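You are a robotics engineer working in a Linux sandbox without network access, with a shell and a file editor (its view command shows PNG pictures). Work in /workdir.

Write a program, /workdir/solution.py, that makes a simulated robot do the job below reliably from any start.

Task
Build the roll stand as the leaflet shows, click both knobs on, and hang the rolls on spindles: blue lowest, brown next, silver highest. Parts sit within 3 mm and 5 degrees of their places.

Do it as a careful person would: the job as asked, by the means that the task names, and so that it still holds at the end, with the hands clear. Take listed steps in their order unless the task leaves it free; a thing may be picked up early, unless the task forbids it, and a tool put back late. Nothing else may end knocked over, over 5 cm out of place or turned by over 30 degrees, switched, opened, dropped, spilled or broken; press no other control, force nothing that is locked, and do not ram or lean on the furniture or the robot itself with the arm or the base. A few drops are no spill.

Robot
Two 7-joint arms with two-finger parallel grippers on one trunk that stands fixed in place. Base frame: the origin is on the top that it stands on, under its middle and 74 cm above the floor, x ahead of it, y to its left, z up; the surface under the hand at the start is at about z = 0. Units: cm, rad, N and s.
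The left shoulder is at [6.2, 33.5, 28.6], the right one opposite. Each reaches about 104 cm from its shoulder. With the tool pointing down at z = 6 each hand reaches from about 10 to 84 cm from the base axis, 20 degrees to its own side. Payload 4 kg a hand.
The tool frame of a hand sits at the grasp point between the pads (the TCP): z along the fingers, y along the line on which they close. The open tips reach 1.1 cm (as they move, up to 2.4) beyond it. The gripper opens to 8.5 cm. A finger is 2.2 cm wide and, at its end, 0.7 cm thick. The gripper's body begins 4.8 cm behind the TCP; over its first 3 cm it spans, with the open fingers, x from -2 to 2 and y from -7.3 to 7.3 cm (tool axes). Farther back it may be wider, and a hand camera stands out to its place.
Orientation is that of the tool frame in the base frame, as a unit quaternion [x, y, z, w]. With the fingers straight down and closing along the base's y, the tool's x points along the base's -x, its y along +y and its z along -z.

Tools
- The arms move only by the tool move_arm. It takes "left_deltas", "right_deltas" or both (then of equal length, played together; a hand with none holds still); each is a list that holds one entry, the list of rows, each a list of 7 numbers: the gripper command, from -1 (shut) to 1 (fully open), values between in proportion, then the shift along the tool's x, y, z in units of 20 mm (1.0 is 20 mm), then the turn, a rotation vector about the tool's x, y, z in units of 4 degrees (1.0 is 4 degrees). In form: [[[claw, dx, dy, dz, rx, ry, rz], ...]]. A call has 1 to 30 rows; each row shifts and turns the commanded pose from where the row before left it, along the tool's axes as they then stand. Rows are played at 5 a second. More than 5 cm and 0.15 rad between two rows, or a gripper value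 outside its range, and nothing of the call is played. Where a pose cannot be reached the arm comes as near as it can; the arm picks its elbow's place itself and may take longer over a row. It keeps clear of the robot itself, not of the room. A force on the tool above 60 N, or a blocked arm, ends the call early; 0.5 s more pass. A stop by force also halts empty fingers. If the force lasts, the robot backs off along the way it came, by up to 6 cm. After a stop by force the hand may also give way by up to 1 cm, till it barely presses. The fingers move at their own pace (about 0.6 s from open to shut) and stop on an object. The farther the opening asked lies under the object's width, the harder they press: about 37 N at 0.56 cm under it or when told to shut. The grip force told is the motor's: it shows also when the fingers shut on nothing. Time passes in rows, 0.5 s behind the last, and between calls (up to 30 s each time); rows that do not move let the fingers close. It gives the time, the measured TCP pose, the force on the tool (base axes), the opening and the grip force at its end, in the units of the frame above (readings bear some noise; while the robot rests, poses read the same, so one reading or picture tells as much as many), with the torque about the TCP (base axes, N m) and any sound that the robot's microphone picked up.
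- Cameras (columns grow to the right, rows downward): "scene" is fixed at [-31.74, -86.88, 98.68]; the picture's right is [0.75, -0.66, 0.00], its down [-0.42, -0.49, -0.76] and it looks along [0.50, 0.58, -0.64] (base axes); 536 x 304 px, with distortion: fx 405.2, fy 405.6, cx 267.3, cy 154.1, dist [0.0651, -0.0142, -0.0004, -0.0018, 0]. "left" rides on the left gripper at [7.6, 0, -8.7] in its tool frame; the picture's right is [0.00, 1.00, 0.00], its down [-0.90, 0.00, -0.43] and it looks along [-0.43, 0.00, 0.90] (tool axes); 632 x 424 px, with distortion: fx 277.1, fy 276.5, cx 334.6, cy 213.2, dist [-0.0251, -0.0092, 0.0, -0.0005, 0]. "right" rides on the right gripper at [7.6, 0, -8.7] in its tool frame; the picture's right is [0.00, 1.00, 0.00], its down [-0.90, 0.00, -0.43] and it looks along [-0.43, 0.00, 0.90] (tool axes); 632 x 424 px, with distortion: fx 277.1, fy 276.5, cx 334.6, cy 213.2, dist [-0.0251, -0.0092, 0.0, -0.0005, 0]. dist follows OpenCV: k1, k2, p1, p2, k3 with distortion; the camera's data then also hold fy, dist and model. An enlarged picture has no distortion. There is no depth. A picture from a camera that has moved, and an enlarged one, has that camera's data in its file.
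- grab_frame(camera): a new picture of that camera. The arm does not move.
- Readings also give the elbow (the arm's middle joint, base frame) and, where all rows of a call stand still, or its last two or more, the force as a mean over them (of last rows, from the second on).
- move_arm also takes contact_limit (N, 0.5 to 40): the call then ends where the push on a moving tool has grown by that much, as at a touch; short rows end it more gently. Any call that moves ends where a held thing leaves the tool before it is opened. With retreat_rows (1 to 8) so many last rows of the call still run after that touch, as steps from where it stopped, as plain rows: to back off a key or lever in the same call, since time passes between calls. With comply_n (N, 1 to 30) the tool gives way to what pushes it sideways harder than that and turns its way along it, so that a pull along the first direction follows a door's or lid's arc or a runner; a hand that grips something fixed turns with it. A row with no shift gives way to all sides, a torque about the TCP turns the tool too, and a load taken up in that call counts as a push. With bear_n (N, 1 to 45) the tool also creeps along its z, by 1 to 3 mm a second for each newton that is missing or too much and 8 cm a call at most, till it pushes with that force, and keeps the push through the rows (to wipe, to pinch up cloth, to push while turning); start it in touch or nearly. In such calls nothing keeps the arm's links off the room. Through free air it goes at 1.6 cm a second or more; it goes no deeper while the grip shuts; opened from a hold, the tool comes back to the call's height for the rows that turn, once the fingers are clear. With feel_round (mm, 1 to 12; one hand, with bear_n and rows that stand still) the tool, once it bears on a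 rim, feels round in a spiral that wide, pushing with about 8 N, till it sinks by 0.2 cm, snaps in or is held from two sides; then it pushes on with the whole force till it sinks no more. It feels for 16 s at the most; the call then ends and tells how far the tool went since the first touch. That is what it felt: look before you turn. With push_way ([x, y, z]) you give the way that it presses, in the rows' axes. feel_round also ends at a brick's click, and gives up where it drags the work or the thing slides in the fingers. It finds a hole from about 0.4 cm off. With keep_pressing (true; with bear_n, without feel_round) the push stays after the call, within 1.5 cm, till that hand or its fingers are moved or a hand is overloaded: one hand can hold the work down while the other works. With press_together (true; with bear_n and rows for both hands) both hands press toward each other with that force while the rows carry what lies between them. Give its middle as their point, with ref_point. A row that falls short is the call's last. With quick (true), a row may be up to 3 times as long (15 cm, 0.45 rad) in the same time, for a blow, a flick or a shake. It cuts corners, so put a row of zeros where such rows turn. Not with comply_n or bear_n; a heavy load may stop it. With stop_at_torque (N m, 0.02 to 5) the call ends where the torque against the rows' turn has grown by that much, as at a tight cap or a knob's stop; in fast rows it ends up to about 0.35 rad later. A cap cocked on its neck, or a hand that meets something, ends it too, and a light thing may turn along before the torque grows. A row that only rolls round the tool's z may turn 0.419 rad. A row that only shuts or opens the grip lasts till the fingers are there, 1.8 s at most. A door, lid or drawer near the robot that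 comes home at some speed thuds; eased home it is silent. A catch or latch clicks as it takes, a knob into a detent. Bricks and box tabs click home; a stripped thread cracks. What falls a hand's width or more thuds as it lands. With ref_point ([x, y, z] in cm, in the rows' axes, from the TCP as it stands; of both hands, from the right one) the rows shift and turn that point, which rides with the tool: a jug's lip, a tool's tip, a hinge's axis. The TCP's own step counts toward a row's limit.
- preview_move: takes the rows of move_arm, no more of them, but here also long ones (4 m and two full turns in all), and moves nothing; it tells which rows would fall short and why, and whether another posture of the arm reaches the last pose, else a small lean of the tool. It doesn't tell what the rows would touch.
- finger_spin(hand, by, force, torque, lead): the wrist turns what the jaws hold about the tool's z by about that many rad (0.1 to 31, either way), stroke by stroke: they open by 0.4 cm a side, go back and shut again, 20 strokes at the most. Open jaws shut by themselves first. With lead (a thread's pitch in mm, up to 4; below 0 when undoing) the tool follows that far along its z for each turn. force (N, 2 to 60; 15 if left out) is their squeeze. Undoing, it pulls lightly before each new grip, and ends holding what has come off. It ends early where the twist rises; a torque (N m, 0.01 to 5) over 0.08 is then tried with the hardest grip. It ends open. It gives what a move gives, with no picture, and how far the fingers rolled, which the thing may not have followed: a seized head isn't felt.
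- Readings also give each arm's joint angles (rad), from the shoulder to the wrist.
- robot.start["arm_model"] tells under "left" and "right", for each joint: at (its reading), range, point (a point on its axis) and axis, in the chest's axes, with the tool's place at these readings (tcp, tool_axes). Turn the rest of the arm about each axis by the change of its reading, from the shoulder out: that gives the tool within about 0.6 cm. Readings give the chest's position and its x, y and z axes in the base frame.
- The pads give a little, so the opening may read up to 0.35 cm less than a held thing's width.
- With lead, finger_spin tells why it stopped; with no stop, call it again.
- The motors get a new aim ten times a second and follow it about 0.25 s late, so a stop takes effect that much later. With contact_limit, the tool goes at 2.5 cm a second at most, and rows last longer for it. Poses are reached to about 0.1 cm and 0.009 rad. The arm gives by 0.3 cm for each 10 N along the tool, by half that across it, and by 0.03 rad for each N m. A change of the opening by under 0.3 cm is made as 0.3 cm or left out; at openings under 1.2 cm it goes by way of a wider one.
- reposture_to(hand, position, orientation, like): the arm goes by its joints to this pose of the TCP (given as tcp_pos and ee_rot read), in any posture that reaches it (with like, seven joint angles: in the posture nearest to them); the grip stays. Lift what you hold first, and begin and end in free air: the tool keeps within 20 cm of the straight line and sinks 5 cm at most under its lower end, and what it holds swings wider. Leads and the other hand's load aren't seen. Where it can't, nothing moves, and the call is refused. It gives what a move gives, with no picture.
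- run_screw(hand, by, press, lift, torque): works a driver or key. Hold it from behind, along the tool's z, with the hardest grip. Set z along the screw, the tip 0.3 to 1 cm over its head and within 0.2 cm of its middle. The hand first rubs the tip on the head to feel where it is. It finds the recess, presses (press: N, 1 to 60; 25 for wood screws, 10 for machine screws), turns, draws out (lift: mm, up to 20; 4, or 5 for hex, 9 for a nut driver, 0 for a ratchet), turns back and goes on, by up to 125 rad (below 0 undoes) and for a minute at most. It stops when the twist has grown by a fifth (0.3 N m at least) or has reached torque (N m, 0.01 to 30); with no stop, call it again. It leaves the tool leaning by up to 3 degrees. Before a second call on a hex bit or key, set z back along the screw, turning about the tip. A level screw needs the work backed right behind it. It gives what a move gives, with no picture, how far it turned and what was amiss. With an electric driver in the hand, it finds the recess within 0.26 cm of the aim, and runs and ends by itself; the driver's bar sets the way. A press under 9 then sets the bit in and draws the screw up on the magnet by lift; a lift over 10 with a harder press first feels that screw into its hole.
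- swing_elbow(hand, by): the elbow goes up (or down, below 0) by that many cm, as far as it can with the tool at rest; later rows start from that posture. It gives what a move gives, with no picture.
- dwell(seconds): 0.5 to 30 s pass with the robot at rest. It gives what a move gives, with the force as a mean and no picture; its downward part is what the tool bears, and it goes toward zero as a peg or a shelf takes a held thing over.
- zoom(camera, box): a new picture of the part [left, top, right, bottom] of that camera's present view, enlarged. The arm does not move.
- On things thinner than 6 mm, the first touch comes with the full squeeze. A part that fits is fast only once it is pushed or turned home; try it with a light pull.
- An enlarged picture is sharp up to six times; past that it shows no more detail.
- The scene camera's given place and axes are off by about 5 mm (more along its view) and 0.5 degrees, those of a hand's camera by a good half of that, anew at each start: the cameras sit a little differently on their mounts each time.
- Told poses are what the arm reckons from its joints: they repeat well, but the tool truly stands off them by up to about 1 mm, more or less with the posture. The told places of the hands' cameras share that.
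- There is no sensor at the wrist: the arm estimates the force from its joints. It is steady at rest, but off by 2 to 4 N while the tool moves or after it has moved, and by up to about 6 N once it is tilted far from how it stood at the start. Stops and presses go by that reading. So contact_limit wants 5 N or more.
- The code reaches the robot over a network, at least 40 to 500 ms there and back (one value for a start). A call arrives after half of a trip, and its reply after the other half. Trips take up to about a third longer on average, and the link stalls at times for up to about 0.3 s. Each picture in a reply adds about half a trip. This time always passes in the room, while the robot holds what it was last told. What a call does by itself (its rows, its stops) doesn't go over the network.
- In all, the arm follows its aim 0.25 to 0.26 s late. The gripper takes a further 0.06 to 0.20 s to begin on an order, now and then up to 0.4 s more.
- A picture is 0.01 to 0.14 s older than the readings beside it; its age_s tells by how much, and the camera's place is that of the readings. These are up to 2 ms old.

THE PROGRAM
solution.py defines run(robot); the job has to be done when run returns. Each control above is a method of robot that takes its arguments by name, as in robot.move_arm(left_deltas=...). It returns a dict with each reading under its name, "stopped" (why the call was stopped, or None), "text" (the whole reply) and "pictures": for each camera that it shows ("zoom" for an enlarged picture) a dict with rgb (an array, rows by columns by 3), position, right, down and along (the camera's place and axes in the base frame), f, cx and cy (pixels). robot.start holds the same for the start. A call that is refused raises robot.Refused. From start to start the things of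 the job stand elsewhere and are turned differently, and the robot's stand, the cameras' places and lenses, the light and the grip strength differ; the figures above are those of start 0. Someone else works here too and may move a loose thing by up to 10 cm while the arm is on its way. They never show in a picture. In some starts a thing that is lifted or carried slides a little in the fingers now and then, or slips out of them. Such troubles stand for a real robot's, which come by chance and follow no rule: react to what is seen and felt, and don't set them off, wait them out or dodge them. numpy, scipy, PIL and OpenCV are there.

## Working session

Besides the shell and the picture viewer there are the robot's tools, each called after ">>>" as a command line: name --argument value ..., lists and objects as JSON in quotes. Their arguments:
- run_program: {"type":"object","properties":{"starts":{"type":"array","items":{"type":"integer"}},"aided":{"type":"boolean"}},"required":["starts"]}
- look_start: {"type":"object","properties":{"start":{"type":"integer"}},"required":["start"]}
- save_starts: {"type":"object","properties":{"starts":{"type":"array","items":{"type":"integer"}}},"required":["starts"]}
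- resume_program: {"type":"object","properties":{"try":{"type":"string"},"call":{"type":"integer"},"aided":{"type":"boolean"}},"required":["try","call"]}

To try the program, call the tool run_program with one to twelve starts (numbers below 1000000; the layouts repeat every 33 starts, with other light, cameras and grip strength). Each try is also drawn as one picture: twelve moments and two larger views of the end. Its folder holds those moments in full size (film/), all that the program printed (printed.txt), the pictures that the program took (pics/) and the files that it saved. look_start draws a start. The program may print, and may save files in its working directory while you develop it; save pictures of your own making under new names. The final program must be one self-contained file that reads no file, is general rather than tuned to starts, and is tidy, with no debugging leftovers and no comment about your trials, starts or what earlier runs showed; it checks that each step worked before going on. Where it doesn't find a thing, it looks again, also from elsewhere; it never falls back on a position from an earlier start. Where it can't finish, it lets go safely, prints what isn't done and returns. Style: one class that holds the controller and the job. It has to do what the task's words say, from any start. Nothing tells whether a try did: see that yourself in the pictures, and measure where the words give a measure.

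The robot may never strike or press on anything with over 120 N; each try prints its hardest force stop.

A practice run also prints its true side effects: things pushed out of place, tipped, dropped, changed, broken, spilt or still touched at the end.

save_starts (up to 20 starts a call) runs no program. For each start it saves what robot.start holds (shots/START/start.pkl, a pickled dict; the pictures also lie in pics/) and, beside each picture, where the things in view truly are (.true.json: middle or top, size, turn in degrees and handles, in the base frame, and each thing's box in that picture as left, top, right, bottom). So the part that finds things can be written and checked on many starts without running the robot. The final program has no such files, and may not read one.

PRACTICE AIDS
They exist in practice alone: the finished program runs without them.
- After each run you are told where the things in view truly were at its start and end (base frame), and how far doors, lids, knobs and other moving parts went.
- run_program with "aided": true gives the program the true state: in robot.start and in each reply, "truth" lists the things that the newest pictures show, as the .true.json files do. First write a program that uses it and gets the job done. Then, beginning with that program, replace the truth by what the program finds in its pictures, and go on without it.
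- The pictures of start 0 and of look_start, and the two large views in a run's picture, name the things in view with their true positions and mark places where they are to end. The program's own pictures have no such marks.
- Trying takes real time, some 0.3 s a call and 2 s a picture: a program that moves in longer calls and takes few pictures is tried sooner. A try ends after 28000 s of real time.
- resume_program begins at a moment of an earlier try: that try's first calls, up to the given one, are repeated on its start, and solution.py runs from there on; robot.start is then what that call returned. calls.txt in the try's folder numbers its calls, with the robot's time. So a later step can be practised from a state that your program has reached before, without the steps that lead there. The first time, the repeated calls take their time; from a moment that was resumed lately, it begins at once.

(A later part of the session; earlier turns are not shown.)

```bash
cd /workdir; wc dev/p*.py; cat dev/p1_shapes.py
```

```text
  562  4010 28570 dev/p1_shapes.py
  390  2504 21763 dev/p2_arm.py
  221  1574 14460 dev/p3_vision.py
   53   451  3472 dev/p4_survey.py
  124   754  6678 dev/p5_handle.py
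  241  1472 13744 dev/p6_job.py
 1591 10765 88687 total
"""Builds the roll stand of the leaflet and hangs the three rolls on it.

Parts are found by fitting their outlines to the pictures of the hand cameras.  Grips and paths are
chosen with a model of the arms and the bench, and each step is checked before the next begins.
Lengths are in cm, angles in degrees (joints in rad), and poses are 4 x 4 matrices.
"""
import heapq
import itertools
from functools import lru_cache, partial
from types import SimpleNamespace as Record

import cv2
import numpy as np
from scipy import fft
from scipy.spatial.transform import Rotation

HANDS = ("left", "right")
OTHER = {"left": "right", "right": "left"}
X, Y, Z = np.eye(3)
OPEN = 8.5


# ---------------------------------------------------------------- poses

def shift(x=0.0, y=0.0, z=0.0):
    pose = np.eye(4)
    pose[:3, 3] = x, y, z
    return pose


def turn(axis, degrees):
    pose = np.eye(4)
    pose[:3, :3] = cv2.Rodrigues(np.asarray(axis, float) * np.radians(degrees))[0]
    return pose


def frame(x, y, origin=(0, 0, 0)):
    """The pose with this x axis, and its y axis as near to y as can be."""
    pose = shift(*origin)
    z = unit(np.cross(x, y))
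    pose[:3, :3] = np.column_stack([unit(x), np.cross(z, unit(x)), z])
    return pose


def motion(step):
    """The pose for six numbers: a shift and a rotation vector in degrees."""
    return shift(*step[:3]) @ turn(step[3:], 1.0)


def gap(a, b):
    """The six numbers that lead from pose a to pose b, in a's axes."""
    between = inverse(a) @ b
    return np.r_[between[:3, 3], Rotation.from_matrix(between[:3, :3]).as_rotvec(degrees=True)]


def inverse(pose):
    back = np.eye(4)
    back[:3, :3] = pose[:3, :3].T
    back[:3, 3] = -pose[:3, :3].T @ pose[:3, 3]
    return back


def moved(pose, points):
    return points @ pose[:3, :3].T + pose[:3, 3]


def norm(vectors):
    return np.sqrt(np.sum(np.square(vectors), axis=-1))


def unit(vectors):
    return np.asarray(vectors, float) / np.maximum(norm(vectors), 1e-9)[..., None]


def heading(vector):
    return np.degrees(np.arctan2(vector[1], vector[0]))


def angle(a, b):
    return np.degrees(np.arccos(np.clip(unit(a) @ unit(b), -1, 1)))


def carried(pose, balls):
    """Balls are rows of x, y, z and radius."""
    return np.c_[moved(pose, balls[:, :3]), balls[:, 3]]


def apart(balls, others):
    """The least distance between two sets of balls."""
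    squares = np.sum(balls[:, :3] ** 2, 1)[:, None] + np.sum(others[:, :3] ** 2, 1) - 2 * balls[:, :3] @ others[:, :3].T
    return np.min(np.sqrt(np.maximum(squares, 0)) - balls[:, 3:] - others[:, 3], initial=np.inf)


def spaced(a, b, step):
    """Evenly spaced points between a and b, the ends left out."""
    count = max(1, int(round(norm(np.subtract(b, a)) / step)))
    return np.add(a, np.outer((np.arange(count) + 0.5) / count, np.subtract(b, a)))


def level_ways(a, b):
    """The two ways round from pose a to pose b along which the x axis stays level, the shorter first."""
    yaws = [heading(pose[:3, 0]) for pose in (a, b)]
    spins = [np.degrees(np.arctan2(pose[2, 1], pose[2, 2])) for pose in (a, b)]
    short = (yaws[1] - yaws[0] + 180) % 360 - 180
    for turned in (short, short - np.copysign(360, short)):
        ends = np.r_[a[:3, 3], yaws[0], spins[0]], np.r_[b[:3, 3], yaws[0] + turned, spins[1]]
        yield [shift(*at[:3]) @ turn(Z, at[3]) @ turn(X, at[4]) for at in np.linspace(*ends, int(abs(turned) / 21) + 3)]


def line(stops, step=4.0, degrees=8.0):
    """Poses along the straight lines through the stops, the first stop left out."""
    poses = []
    for a, b in zip(stops, stops[1:]):
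        way = gap(a, b)
        count = max(1, int(np.ceil(norm(way[:3]) / step)), int(np.ceil(norm(way[3:]) / degrees)))
        poses += [a @ motion(way * (k + 1) / count) for k in range(count)]
    return poses


# ---------------------------------------------------------------- shapes

GRID, CELL = 0.05, 0.5


def solid(rings, span=None, place=np.eye(4)):
    """An outline with its holes, drawn out along z over the span, or without a span spun about x."""
    rings = [np.array(ring, float) for ring in rings]
    if span is None:
        rings = [np.vstack([rings[0], rings[0][::-1] * [1, -1]])]
    low, high = rings[0].min(0), rings[0].max(0)
    corner = low - 1.0
    inside = np.zeros(np.ceil((high + 1.0 - corner) / GRID).astype(int)[::-1], np.uint8)
    cv2.fillPoly(inside, [np.round((ring - corner) / GRID * 16).astype(np.int32) for ring in rings], 1, shift=4)
    field = GRID * (cv2.distanceTransform(1 - inside, cv2.DIST_L2, 5) - cv2.distanceTransform(inside, cv2.DIST_L2, 5))
    depth = span or (low[1], high[1])
    return Record(rings=rings, span=span, place=place, back=inverse(place), corner=corner, field=field + GRID * inside,
                  low=np.r_[low, depth[0]], high=np.r_[high, depth[1]])


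def depth_in(piece, points):
    """Signed distance to a solid, of points in its own axes."""
    flat = points[..., :2] if piece.span else np.stack([points[..., 0], norm(points[..., 1:])], -1)
    cell = (flat - piece.corner) / GRID
    held = np.clip(cell, 0, np.array(piece.field.shape[::-1]) - 1)
    index = np.rint(held).astype(int)
    across = piece.field[index[..., 1], index[..., 0]]
    beyond = GRID * norm(cell - held)
    across = np.where(beyond > 0, np.maximum(np.hypot(across, beyond), 0.9 + beyond), across)
    if not piece.span:
        return across
    along = np.maximum(piece.span[0] - points[..., 2], points[..., 2] - piece.span[1])
    return np.where((across > 0) & (along > 0), np.hypot(across, along), np.maximum(across, along))


def distance(shape, points):
    return np.min([depth_in(piece, moved(piece.back, points)) for piece in shape.solids], axis=0)


def edge_points(piece, step):
    """Rows of point, direction and the normals of both faces, along the sharp edges of a solid."""
    rows = []
    if not piece.span:
        profile = piece.rings[0][:len(piece.rings[0]) // 2]
        if np.all(profile[0] == profile[-1]):
            profile = np.vstack([profile, profile[1]])
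        for before, at, after in zip(profile, profile[1:], profile[2:]):
            normals = unit(np.array([at - before, after - at]))[:, ::-1] * [-1, 1]
            for a in np.linspace(0, 2 * np.pi, max(16, int(2 * np.pi * at[1] / step)), endpoint=False):
                out = np.array([0, np.cos(a), np.sin(a)])
                rows.append([at[0] * X + at[1] * out, np.cross(X, out)] + [n[0] * X + n[1] * out for n in normals])
    for k, ring in enumerate(piece.rings if piece.span else []):
        ring = np.c_[ring, np.zeros(len(ring))]
        ways = unit(np.roll(ring, -1, 0) - ring)
        outward = np.sign(np.cross(ring, np.roll(ring, -1, 0))[:, 2].sum()) * (-1 if k else 1)
        normals = outward * np.cross(ways, Z)
        for i, (a, b) in enumerate(zip(ring, np.roll(ring, -1, 0))):
            for height, face in zip(piece.span, (-Z, Z)):
                rows += [[p + height * Z, ways[i], normals[i], face] for p in spaced(a, b, step)]
            if angle(ways[i - 1], ways[i]) > 24:
                rows += [[p, Z, normals[i - 1], normals[i]]
                         for p in spaced(a + piece.span[0] * Z, a + piece.span[1] * Z, step)]
    rows = np.array(rows) @ piece.place[:3, :3].T
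    rows[:, 0] += piece.place[:3, 3]
    return rows


def limb_points(piece, eye, step):
    """Rows like those of edge_points, along the outline that a spun solid shows to the eye."""
    eye, profile = moved(piece.back, eye), piece.rings[0][:len(piece.rings[0]) // 2]
    rows = [np.zeros((0, 4, 3))]
    for a, b in zip(profile, profile[1:]):
        ahead, up = unit(b - a)
        if ahead > 0.5 and a[1] > 0:
            x, radius = spaced(a, b, step).T
            reach = np.clip((radius + up * (eye[0] - x) / ahead) / max(norm(eye[1:]), 1e-6), -1, 1)
            for side in (-1, 1):
                round_by = np.arctan2(eye[2], eye[1]) + side * np.arccos(reach)
                out = np.c_[0 * x, np.cos(round_by), np.sin(round_by)]
                points, normals = np.outer(x, X) + radius[:, None] * out, ahead * out - up * X
                lean = 0.3 * unit(eye - points)
                rows.append(np.stack([points, ahead * X + up * out, normals + lean, normals - lean], 1)[abs(reach) < 1])
    rows = np.vstack(rows) @ piece.place[:3, :3].T
    rows[:, 0] += piece.place[:3, 3]
    return rows


def skin_points(piece, step):
    """Rows of point and normal, spread over the faces of a solid."""
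    rows = []
    if piece.span:
        cells = np.array(list(itertools.product(*[spaced([a], [b], step)[:, 0] for a, b in zip(piece.low, piece.high)][:2], [0.0])))
        cells = cells[depth_in(piece, cells + np.mean(piece.span) * Z) < -0.2]
        rows += [[p + height * Z, face] for height, face in zip(piece.span, (-Z, Z)) for p in cells]
        ring = np.c_[piece.rings[0], np.full(len(piece.rings[0]), np.mean(piece.span))]
        outward = np.sign(np.cross(ring, np.roll(ring, -1, 0))[:, 2].sum())
        for a, b in zip(ring, np.roll(ring, -1, 0)):
            rows += [[p, outward * np.cross(unit(b - a), Z)] for p in spaced(a, b, step)]
    else:
        profile = piece.rings[0][:len(piece.rings[0]) // 2]
        for a, b in zip(profile, profile[1:]):
            n = unit(b - a)[::-1] * [-1, 1]
            for p, t in itertools.product(spaced(a, b, step), np.linspace(0, 2 * np.pi, 12, endpoint=False)):
                out = np.array([0, np.cos(t), np.sin(t)])
                rows.append([p[0] * X + p[1] * out, n[0] * X + n[1] * out])
    rows = np.array(rows) @ piece.place[:3, :3].T
    rows[:, 0] += piece.place[:3, 3]
    return rows


def shape(solids, colour=None, step=0.4, width=None):
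    """A rigid thing; width is what the fingers span when they hold it."""
    edges = np.vstack([edge_points(piece, step) for piece in solids])
    skin = np.vstack([skin_points(piece, 2 * step) for piece in solids])
    points = np.vstack([edges[::2, 0], skin[:, 0]])
    middle = (points.min(0) + points.max(0)) / 2
    return Record(solids=solids, colour=colour, width=width, edges=edges, skin=skin, points=points, step=step,
                  middle=middle, radius=norm(points - middle).max())


def oblong(x, y, radius=0.0, at=(0, 0)):
    """Outline with half sizes x and y, and rounded corners."""
    ring = []
    for k, signs in enumerate([(1, 1), (-1, 1), (-1, -1), (1, -1)]):
        for a in np.radians(90 * k + (np.linspace(0, 90, 5) if radius else np.zeros(1))):
            ring.append(np.multiply(signs, [x - radius, y - radius]) + radius * np.array([np.cos(a), np.sin(a)]) + at)
    return ring


def circle(radius, at):
    return [np.add(at, [radius * np.cos(a), radius * np.sin(a)]) for a in np.radians(np.arange(0, 360, 20))]


def mirrored(half):
    return [(-x, y) for x, y in half[::-1]] + list(half)


def notch(x, floor, half, rise, flare):
    """A panel's notch, from its higher side to its lower one."""
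    top, (wider, lower) = floor + rise, flare
    side = [(half + wider, top), (half, top - lower), (half, floor)]
    return [(x + a, y) for a, y in side] + [(x - a, y) for a, y in side[::-1]]


def roll_shape(radius, colour):
    profile = [(-ROLL_END, CORE), (-ROLL_END, radius), (ROLL_END, radius), (ROLL_END, CORE), (-ROLL_END, CORE)]
    return shape([solid([profile])], colour, width=2 * radius)


def tray_shape(cradles, height, reach):
    posts = [solid([oblong(reach, 0.5, at=(x, y))], (1, height)) for x in cradles for y in (-7.7, 7.7)]
    return shape([solid([oblong(15, 15)], (0, 1))] + posts, "grey", step=1.0)


# The stand's axes: x along the spindles, y from the low front to the high back, z up from the bench.
SLOT_X, BASE_TOP = 11.3, 2.0
RAIL_Y, RAIL_FLOOR, RAIL_NOTCH = -9.2, 2.3, 1.2
STUD_Y, POST_TOP, STUD_TOP = 9.3, 12.6, 14.7
SEATS = {"silver": (5.5, 7.8), "brown": (0.0, 5.8), "blue": (-5.5, 3.8)}
CORE, SPINDLE_RADIUS, NECK_RADIUS, SPINDLE_END, ROLL_END = 1.3, 0.8, 0.4, 14.5, 10.0
SAG = CORE - SPINDLE_RADIUS
KNOB_HEIGHT = 2.1

PANEL_OUTLINE = ([(-10.5, 0), (-6, 0), (-6, -0.8), (-5.8, -1), (5.8, -1), (6, -0.8), (6, 0), (10.5, 0),
                  (10.5, POST_TOP), (8.3, POST_TOP), (8.3, 9.8)]
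                 + notch(*SEATS["silver"], 0.55, 2.0, (0.35, 0.7)) + [(3.7, 9.8), (1.8, 7.8)]
                 + notch(*SEATS["brown"], 0.55, 2.0, (0.35, 0.7)) + [(-1.8, 7.8), (-3.7, 5.8)]
                 + notch(*SEATS["blue"], 0.55, 2.0, (0.35, 0.7)) + [(-7.3, 5.8), (-8.0, 3.5)]
                 + notch(RAIL_Y, RAIL_FLOOR, 0.59, 1.2, (0.12, 0.3)) + [(-10.5, 3.5)])
STUD = solid([[(0, 0), (0, 0.4), (2.0, 0.4), (2.1, 0.3), (2.1, 0)]], place=frame(Y, -X, (STUD_Y, POST_TOP, 0)))
SLOTS = [oblong(0.65, 6.05, at=(x, 0)) for x in (-SLOT_X, SLOT_X)]
SHAPES = {
    "base": shape([solid([oblong(13.5, 11, 1.0)] + SLOTS, (0, BASE_TOP))] + [solid([slot], (0, 0.9)) for slot in SLOTS],
                  "wood", step=0.5),
    "panel": shape([solid([PANEL_OUTLINE], (-0.6, 0.6)), STUD], "wood", step=0.3, width=1.2),
    "rail": shape([solid([mirrored([(10.5, -1.5), (10.65, -1.2), (10.65, -0.3), (11.95, -0.3), (11.95, -1.2),
                                    (12.1, -1.5), (13.3, -1.5), (13.3, 1.5)])], (-0.5, 0.5))], "dark", step=0.3, width=1.0),
    "tie": shape([solid([oblong(13.3, 1.4, 0.55)] + [circle(0.5, (x, 0)) for x in (-SLOT_X, SLOT_X)],
                        (-0.5, 0.5))], "dark", step=0.3, width=2.8),
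    "knob": shape([solid([[(-1.05, 0.6), (-1.05, 0.92), (0.6, 1.04), (1.05, 0.68), (1.05, 0), (0.35, 0), (0.35, 0.45),
                           (-0.9, 0.45), (-1.05, 0.6)]])], "red", step=0.15, width=2.1),
    "spindle": shape([solid([mirrored([(10.1, 0.8), (10.45, NECK_RADIUS), (12.15, NECK_RADIUS), (12.5, 0.8), (14.25, 0.8),
                                       (SPINDLE_END, 0.55), (SPINDLE_END, 0)])])], "white", step=0.3, width=1.6),
    "silver": roll_shape(1.75, "silver"),
    "brown": roll_shape(2.15, "brown"),
    "blue": roll_shape(2.05, "blue"),
    "left tray": tray_shape((-11, -4, 3.3), 3.5, 2.5),
    "right tray": tray_shape((-7.3, -2.5, 2.3, 7.6), 2.4, 1.7),
    "mast foot": shape([solid([oblong(9.5, 3, at=(-1.5, 0))], (0, 11)), solid([circle(5.5, (0, 0))], (0, 8))], step=3.0),
}
UPRIGHT, ON_END, DOWN = frame(X, Z), frame(Z, Y), frame(-X, Y)
CAMERA, CAMERA_PITCH = np.array([7.65, 0, -8.66]), 25.4

# How each kind of part rests at first, and the leeway of that guess.
FLAT, RACKED, LOOSE = (0.7, 0.7, 0.1, 0.2, 0.2, 2.5), (0.8, 0.8, 0.3, 1.0, 0.7, 2.5), (0.8, 0.8, 0.9, 0.1, 4.0, 2.5)
STILL, IN_HAND = (0.5, 0.5, 0.06, 0.1, 0.1, 1.5), (0.4, 0.1, 0.3, 0.3, 2.0, 0.3)
RELEASE, GENTLE = 0.8, 7.5
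SURE = {"base": 0.25, "left tray": 0.1, "right tray": 0.1, "panel": 0.3, "rail": 0.38, "tie": 0.4, "spindle": 0.28,
        "silver": 0.25, "brown": 0.4, "blue": 0.4, "knob": 0.25}
RESTS = {"base": [(np.eye(4), FLAT)], "left tray": [(np.eye(4), FLAT)], "right tray": [(np.eye(4), FLAT)],
         "panel": [(shift(z=2) @ UPRIGHT, (1.2, 1.2, 0.2, 1.0, 0.5, 3.0))], "rail": [(shift(z=2.5) @ UPRIGHT, RACKED)],
         "tie": [(shift(z=2.3), RACKED)], "spindle": [(shift(z=2.6), RACKED)],
         "silver": [(shift(z=2.4), LOOSE)], "brown": [(shift(z=3.4), LOOSE)], "blue": [(shift(z=3.3), LOOSE)],
         "knob": [(shift(z=1.5) @ ON_END, (0.5, 0.5, 0.5, 1, 1, 0.1))]}

# Where the parts belong, in the stand's axes, and the offsets from there by which they come in.
PLACES = {"panel": [shift(x, 0, BASE_TOP) @ frame(Y, Z) for x in (-SLOT_X, SLOT_X)],
          "rail": [shift(0, RAIL_Y, BASE_TOP + RAIL_FLOOR - RAIL_NOTCH + 1.5) @ UPRIGHT],
          "tie": [shift(0, STUD_Y, BASE_TOP + POST_TOP + 0.5)],
          "knob": [shift(x, STUD_Y, BASE_TOP + POST_TOP + 1 + KNOB_HEIGHT / 2) @ ON_END for x in (-SLOT_X, SLOT_X)],
          "spindle": [shift(0, y, BASE_TOP + floor + NECK_RADIUS) for y, floor in SEATS.values()]}
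ENTRIES = {"panel": [(0, 0, 4.0), (0, 0, 1.6)], "rail": [(0, 0, 6.0), (0, 0, 3.0)], "tie": [(0, 0, 5.0), (0, 0, 2.6)],
           "knob": [(0, 0, 4.5), (0, 0, 1.8)], "spindle": [(0, -2, 17.0), (0, -1, 5.5), (0, 0, 3.0)]}


# Where to feel for a stud's top, the likeliest offsets first.
PECKS = sorted((0.15 * np.array([i + j % 2 / 2, 0.87 * j]) for i in range(-3, 4) for j in range(-2, 3)), key=lambda at: norm(at * [1, 1.3]))[:15]


def viewpoint(target, reach, yaw, lean=0.0):
    """The tool pose whose camera looks at the target from so far, leaning so much from straight down."""
    camera = shift(*target) @ turn(Z, yaw) @ turn(Y, -lean) @ DOWN @ shift(z=-reach)
    return camera @ turn(Y, CAMERA_PITCH) @ shift(*-CAMERA)


def tip_depth(opening):
    """How far the finger tips reach beyond the TCP at this opening."""
    return np.sqrt(5.72 ** 2 - (3.71 - (OPEN - opening) / 2) ** 2) - 3.25


@lru_cache(maxsize=None)
def finger_pieces(opening):
    """Convex pieces of one finger: half width along x, and outline in the tool's y and z."""
    pad, tip = opening / 2, tip_depth(opening)
    knuckle = [np.interp(opening, (0, 3, 5.5, OPEN), v) for v in ((5.7, 6.1, 6.3, 6.35), (-6.7, -7.3, -8.05, -9.0))]
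    return [(1.1, [(pad, tip), (pad + 0.7, tip), (pad + 0.7, tip - 3.8), (pad, tip - 3.8)]),
            (0.7, [(pad + 0.7, tip - 0.7), (pad + 1.3, tip - 0.7), (pad + 1.3, tip - 3.8), (pad + 0.7, tip - 3.8)]),
            (1.4, [(pad + 1.3, tip - 3.8), (pad + 3.1, tip - 4.6), (knuckle[0] + 0.65, knuckle[1]),
                   (knuckle[0], knuckle[1] - 0.6), (pad + 1.3, tip - 5.4)]),
            (1.9, [(pad + 0.1, tip - 3.9), (pad + 1.3, tip - 3.9), (2.2, -8.0), (0.7, -8.0)])]


@lru_cache(maxsize=None)
def hand_balls(opening):
    """The hand as rows of x, y, z and radius in the tool's axes, with the room that each needs."""
    balls = []
    for k, (half, outline) in enumerate(finger_pieces(opening)):
        for a, b in zip(outline, outline[1:] + outline[:1]):
            for y, z in [a] + list(spaced(a, b, 0.6 if k < 2 else 1.0)):
                balls += [(x, side * y, z, 0.1 if k < 2 else 0.3) for x in (-half, 0, half) for side in (-1, 1)]
    balls += [(x, y, -5.8, 1.5) for x in (-1, 1) for y in (-2, 0, 2)]
    balls += [(0, y, -8.3, 3.0) for y in (-2, 2)]
    balls += [(0, 0, z, 4.6) for z in (-11.5, -14.5)] + [(0, 0, z, 5.0) for z in (-18, -22, -26)]
    balls += [(x, y, z, 1.7) for x, z in ((8.0, -9.4), (8.6, -11.0), (5.5, -11.8)) for y in (-1.1, 1.1)]
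    balls += [(-4.0, y, z, 1.9) for y in (-1.2, 1.2) for z in (-9.5, -11.8)]
    balls += [(5.0, y, -16.5, 3.4) for y in (-2.2, 2.2)]
    return np.array(balls)


# ---------------------------------------------------------------- holds

def pinches(kind, tips, way, across, pitches, clearance, cost=0.0):
    """Holds with the finger tips at a point of the part: cost, tool pose in the part's axes, and opening."""
    part, found = SHAPES[kind], []
    balls = hand_balls(part.width)
    balls = balls[balls[:, 3] > 0.2]
    for pitch in pitches:
        hold = (frame(np.cross(across, way), across, tips) @ shift(z=-0.9) @ turn(Y, pitch)
                @ shift(z=0.9 - tip_depth(part.width)))
        if np.min(distance(part, moved(hold, balls[:, :3])) - balls[:, 3]) > 0.1:
            found.append((cost + abs(pitch - pitches[0]) / 15, hold, part.width + clearance))
    return found


@lru_cache(maxsize=None)
def holds(kind):
    """The ways to hold a kind of part, the best first; the camera is mostly on the side of the nearer end."""
    some, many = (0, 15, -15), (0, 15, -15, 30, -30, 45, -45)
    if kind == "panel":
        found = [hold for side, cost in ((-1, 0.0), (1, 0.3)) for depth, more in ((5.8, 0.0), (6.5, 0.5))
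                 for hold in pinches(kind, (2.4, depth, 0), -Y, side * Z, many[:5], 1.8, cost + more)]
    elif kind == "rail":
        found = pinches(kind, (4.5, -0.1, 0), -Y, Z, many, 2.0) + pinches(kind, (4.5, 0.3, 0), -Y, Z, many, 2.0, 0.5)
    elif kind == "tie":
        found = pinches(kind, (4.5, 0, -0.8), -Z, -Y, many, 1.6) + pinches(kind, (4.5, 0, -0.25), -Z, -Y, many, 1.6, 0.8)
    elif kind == "knob":
        found = [hold for tips, cost in ((-0.6, 0.0), (-0.25, 0.7))
                 for hold in pinches(kind, (tips, 0, 0), -X, Y, many + (55, -55), 2.0, cost)]
    elif kind == "spindle":
        found = [hold for x, tips, pitch, cost in ((-13.75, -0.9, 25, 0.0), (-13.65, -0.9, 15, 0.6), (-13.45, -0.9, 0, 1.6), (-13.45, -0.5, 0, 2.3))
                 for hold in pinches(kind, (x, 0, tips), -Z, -Y, [pitch], 1.8, cost)]
    else:
        found = [hold for tips, cost in ((-0.9, 0.0), (-0.5, 0.6)) for hold in pinches(kind, (0.9, 0, tips), -Z, -Y, some, 1.6, cost)]
    return sorted(found, key=lambda hold: hold[0])


def twins(kind, pose):
    """All poses in which the part looks as it does in this one."""
    if kind == "panel":
        return [pose]
    if kind in ("rail", "tie"):
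        flips = [np.eye(4), turn(Y, 180)] + [turn(X, 180), turn(Z, 180)] * (kind == "tie")
        return [pose @ flip for flip in flips]
    if abs(pose[2, 0]) < 0.8:
        pose = frame(pose[:3, 0], np.cross(Z, pose[:3, 0]), pose[:3, 3])
    if kind == "knob":
        return [pose @ turn(X, spin) for spin in range(0, 360, 30)]
    return [pose @ turn(Z, flip) @ turn(X, spin) for flip in (0, 180) for spin in (0, 8, -8, 16, -16, 25, -25, 35, -35, 45, -45, 55, -55, 65, -65)]


# ---------------------------------------------------------------- pictures

# Mean and spread of log(red / green), log(blue / green) and log(green), against the bench's colour.
COLOURS = {"wood": ((0.12, -0.39, -0.35), (0.07, 0.12, 0.55)), "dark": ((0.21, -0.02, -0.95), (0.08, 0.10, 0.50)),
           "red": ((0.85, 0.10, -1.20), (0.30, 0.20, 0.70)), "white": ((-0.03, 0.08, 0.20), (0.06, 0.07, 0.33)),
           "blue": ((-0.55, 0.50, -0.50), (0.20, 0.18, 0.60)), "brown": ((0.28, -0.41, -0.65), (0.07, 0.13, 0.50)),
           "silver": ((-0.01, 0.04, -0.30), (0.09, 0.14, 0.90)), "grey": ((-0.06, 0.14, -0.45), (0.06, 0.07, 0.35))}


def likeness(tints, colour):
    """From 0 to 1, how much these tints look like the colour."""
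    mean, spread = COLOURS[colour]
    return 1 / (1 + (np.sum(np.square((tints - np.float32(mean)) / np.float32(spread)), -1) / 4) ** 2)


def project(view, points):
    """Pixels and depths of points in a view."""
    seen = moved(inverse(view.pose), points)
    depth = seen[..., 2]
    flat = seen[..., :2] / np.maximum(depth, 0.3)[..., None]
    k1, k2, p1, p2, k3 = view.dist
    square = np.minimum(np.sum(flat ** 2, -1, keepdims=True), 2.4)
    flat = flat * (1 + square * (k1 + square * (k2 + square * k3)) + 2 * (np.clip(flat, -2, 2) @ [p2, p1])[..., None]) + square * [p2, p1]
    return flat * view.focal + view.centre, depth


def sample(image, pixels):
    if not len(pixels):
        return np.zeros(pixels.shape[:-1] + image.shape[2:])
    maps = np.float32(pixels).reshape(len(pixels), -1, 2)
    found = cv2.remap(image, maps, None, cv2.INTER_LINEAR, borderMode=cv2.BORDER_REPLICATE)
    return found.reshape(pixels.shape[:-1] + image.shape[2:])


def in_sight(view, pixels, depths):
    """Which points lie in the picture and not behind the robot."""
    inside = np.all((pixels > 5) & (pixels < np.array(view.image.shape[1::-1]) - 6), -1) & (depths > 3)
    return inside & (depths < sample(view.screen, pixels / 4))


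def hidden(points, eye, part, margin):
    """Which points this part hides from the eye."""
    back = inverse(part.pose)
    points, shape = moved(back, points), part.shape
    rays = unit(moved(back, eye) - points)
    nearest = np.sum((shape.middle - points) * rays, 1)
    half = np.sqrt(np.maximum((shape.radius + 0.5) ** 2 - norm(shape.middle - points) ** 2 + nearest ** 2, 0))
    gone, end = np.maximum(nearest - half, 0.2), np.minimum(nearest + half, norm(moved(back, eye) - points))
    found, going = np.zeros(len(points), bool), np.flatnonzero(end > gone)
    while len(going):
        clear = distance(shape, points[going] + gone[going, None] * rays[going])
        found[going] = clear < margin
        gone[going] += np.maximum(clear - margin, 0.3)
        going = going[~found[going] & (gone[going] < end[going])]
    return found


def outline(part, view, others):
    """The part's edges in sight: points, pixels, outward directions, pixels per cm of shift, and which are its rim."""
    eye = view.pose[:3, 3]
    own_eye = moved(inverse(part.pose), eye)
    rows = np.vstack([part.shape.edges] + [limb_points(piece, own_eye, part.shape.step)
                                           for piece in part.shape.solids if not piece.span])
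    rays = unit(own_eye - rows[:, 0])
    facing = np.sum(rows[:, 2:] * rays[:, None], -1)
    keep = (facing.max(1) > 0.1) & (norm(np.cross(rays, rows[:, 1])) > 0.3)
    rows, rim = rows[keep] @ part.pose[:3, :3].T, facing[keep].min(1) < 0.03
    points = rows[:, 0] + part.pose[:3, 3]
    keep = in_sight(view, *project(view, points)) if len(points) else np.zeros(0, bool)
    for other in [part] + [thing for thing in others if thing is not part]:
        keep[keep] = ~hidden(points[keep], eye, other, -0.06 if other is part else 0.03)
    rows, rim, points = rows[keep], rim[keep], points[keep]
    pixels = project(view, points)[0]
    slopes = (project(view, points[:, None] + 0.01 * np.eye(3))[0] - pixels[:, None]) / 0.01
    across = unit(np.einsum("nij,ni->nj", slopes, rows[:, 1]))[:, ::-1] * [1, -1]
    across *= np.where(np.einsum("nij,ni,nj->n", slopes, rows[:, 2] + rows[:, 3], across) < 0, -1, 1)[:, None]
    return Record(points=points, pixels=pixels, across=across, rim=rim, gain=np.einsum("nij,nj->ni", slopes, across))


def steps_across(view, edges, colour, reach):
    """The likeliest colour steps across each edge, within reach pixels: their offsets and weights."""
    offsets = np.arange(-reach - 3, reach + 3.1, 0.5)
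    lines = edges.pixels[:, None] + offsets[:, None] * edges.across[:, None]
    along = edges.across[:, None, ::-1] * [1.2, -1.2]
    before, on, after = [sample(view.image, lines + k * along) for k in (-1, 0, 1)]
    strip = (before + on + after) / 3
    level = (strip[:, :-8] + strip[:, 8:]) / 2

    def size(change):
        plain = np.sum(change * unit(level), -1)
        return np.sqrt(np.maximum(5 * np.sum(change ** 2, -1) - 4 * plain ** 2, 0))

    rise = size(strip[:, 6:-2] - strip[:, 2:-6])
    slant = size((after - before)[:, 4:-4]) / 1.2
    low, top, high = rise[:, :-2], rise[:, 1:-1], rise[:, 2:]
    places = offsets[5:-5] + 0.25 * (high - low) / np.maximum(2 * top - low - high, 1e-6) * ((top >= low) & (top > high))
    weights = ((top >= low) & (top > high)) * top ** 2 / (top ** 2 + (0.06 * norm(level[:, 1:-1]) + 4) ** 2 + 2 * slant[:, 1:-1] ** 2)
    like = likeness(sample(view.tints, lines), colour)
    inner, outer = like[:, 1:-9], like[:, 9:-1]
    weights *= np.where(edges.rim[:, None], (0.2 + 0.8 * inner) * (1 - 0.4 * outer), 0.2 + 0.6 * np.maximum(inner, outer))
    best = np.argsort(-weights, 1)[:, :3 + int(reach / 6)]
    return np.take_along_axis(places, best, 1), np.take_along_axis(weights, best, 1)


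def edge_field(image, strong):
    """Cosine and sine of twice the direction across each edge, faded out where the step is less than strong."""
    down, right = np.gradient(image, axis=(0, 1))
    return np.array([np.sum(right ** 2 - down ** 2, -1), 2 * np.sum(right * down, -1)]) / (np.sum(right ** 2 + down ** 2, -1) + strong ** 2)


def leverage(edges, pose):
    """How each edge moves in the picture with the six numbers of a motion about this pose."""
    return np.c_[edges.gain @ pose[:3, :3], np.radians(np.cross(edges.points - pose[:3, 3], edges.gain)) @ pose[:3, :3]]


def align(slopes, places, weights, scales, firsts, expected, spread, blurs):
    """From each first guess, the motion that lays the edges on colour steps; gives the best one."""
    tries, noise = firsts, np.hypot(0.5, 0.025 * scales)
    for blur in blurs:
        width = np.hypot(noise + 0.3, blur * scales)
        off = places - (tries @ slopes.T)[..., None]
        votes = weights * np.exp(-0.5 * (off / width[:, None]) ** 2)
        total = votes.sum(-1) + 0.2
        trust = 0.25 / (total * (noise ** 2 + 0.1 * (blur * scales) ** 2))
        normal = (slopes.T * (trust * votes.sum(-1))[:, None]) @ slopes + np.diag(1 / spread ** 2)
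        pull = (trust * np.sum(votes * off, -1)) @ slopes + (expected - tries) / spread ** 2
        tries = tries + np.linalg.solve(normal, pull[..., None])[..., 0]
    merit = 0.25 * np.log(total).sum(1) - 0.5 * np.sum(((tries - expected) / spread) ** 2, 1)
    return tries[np.argmax(merit)]


class Trouble(Exception):
    """A step did not work out."""
```

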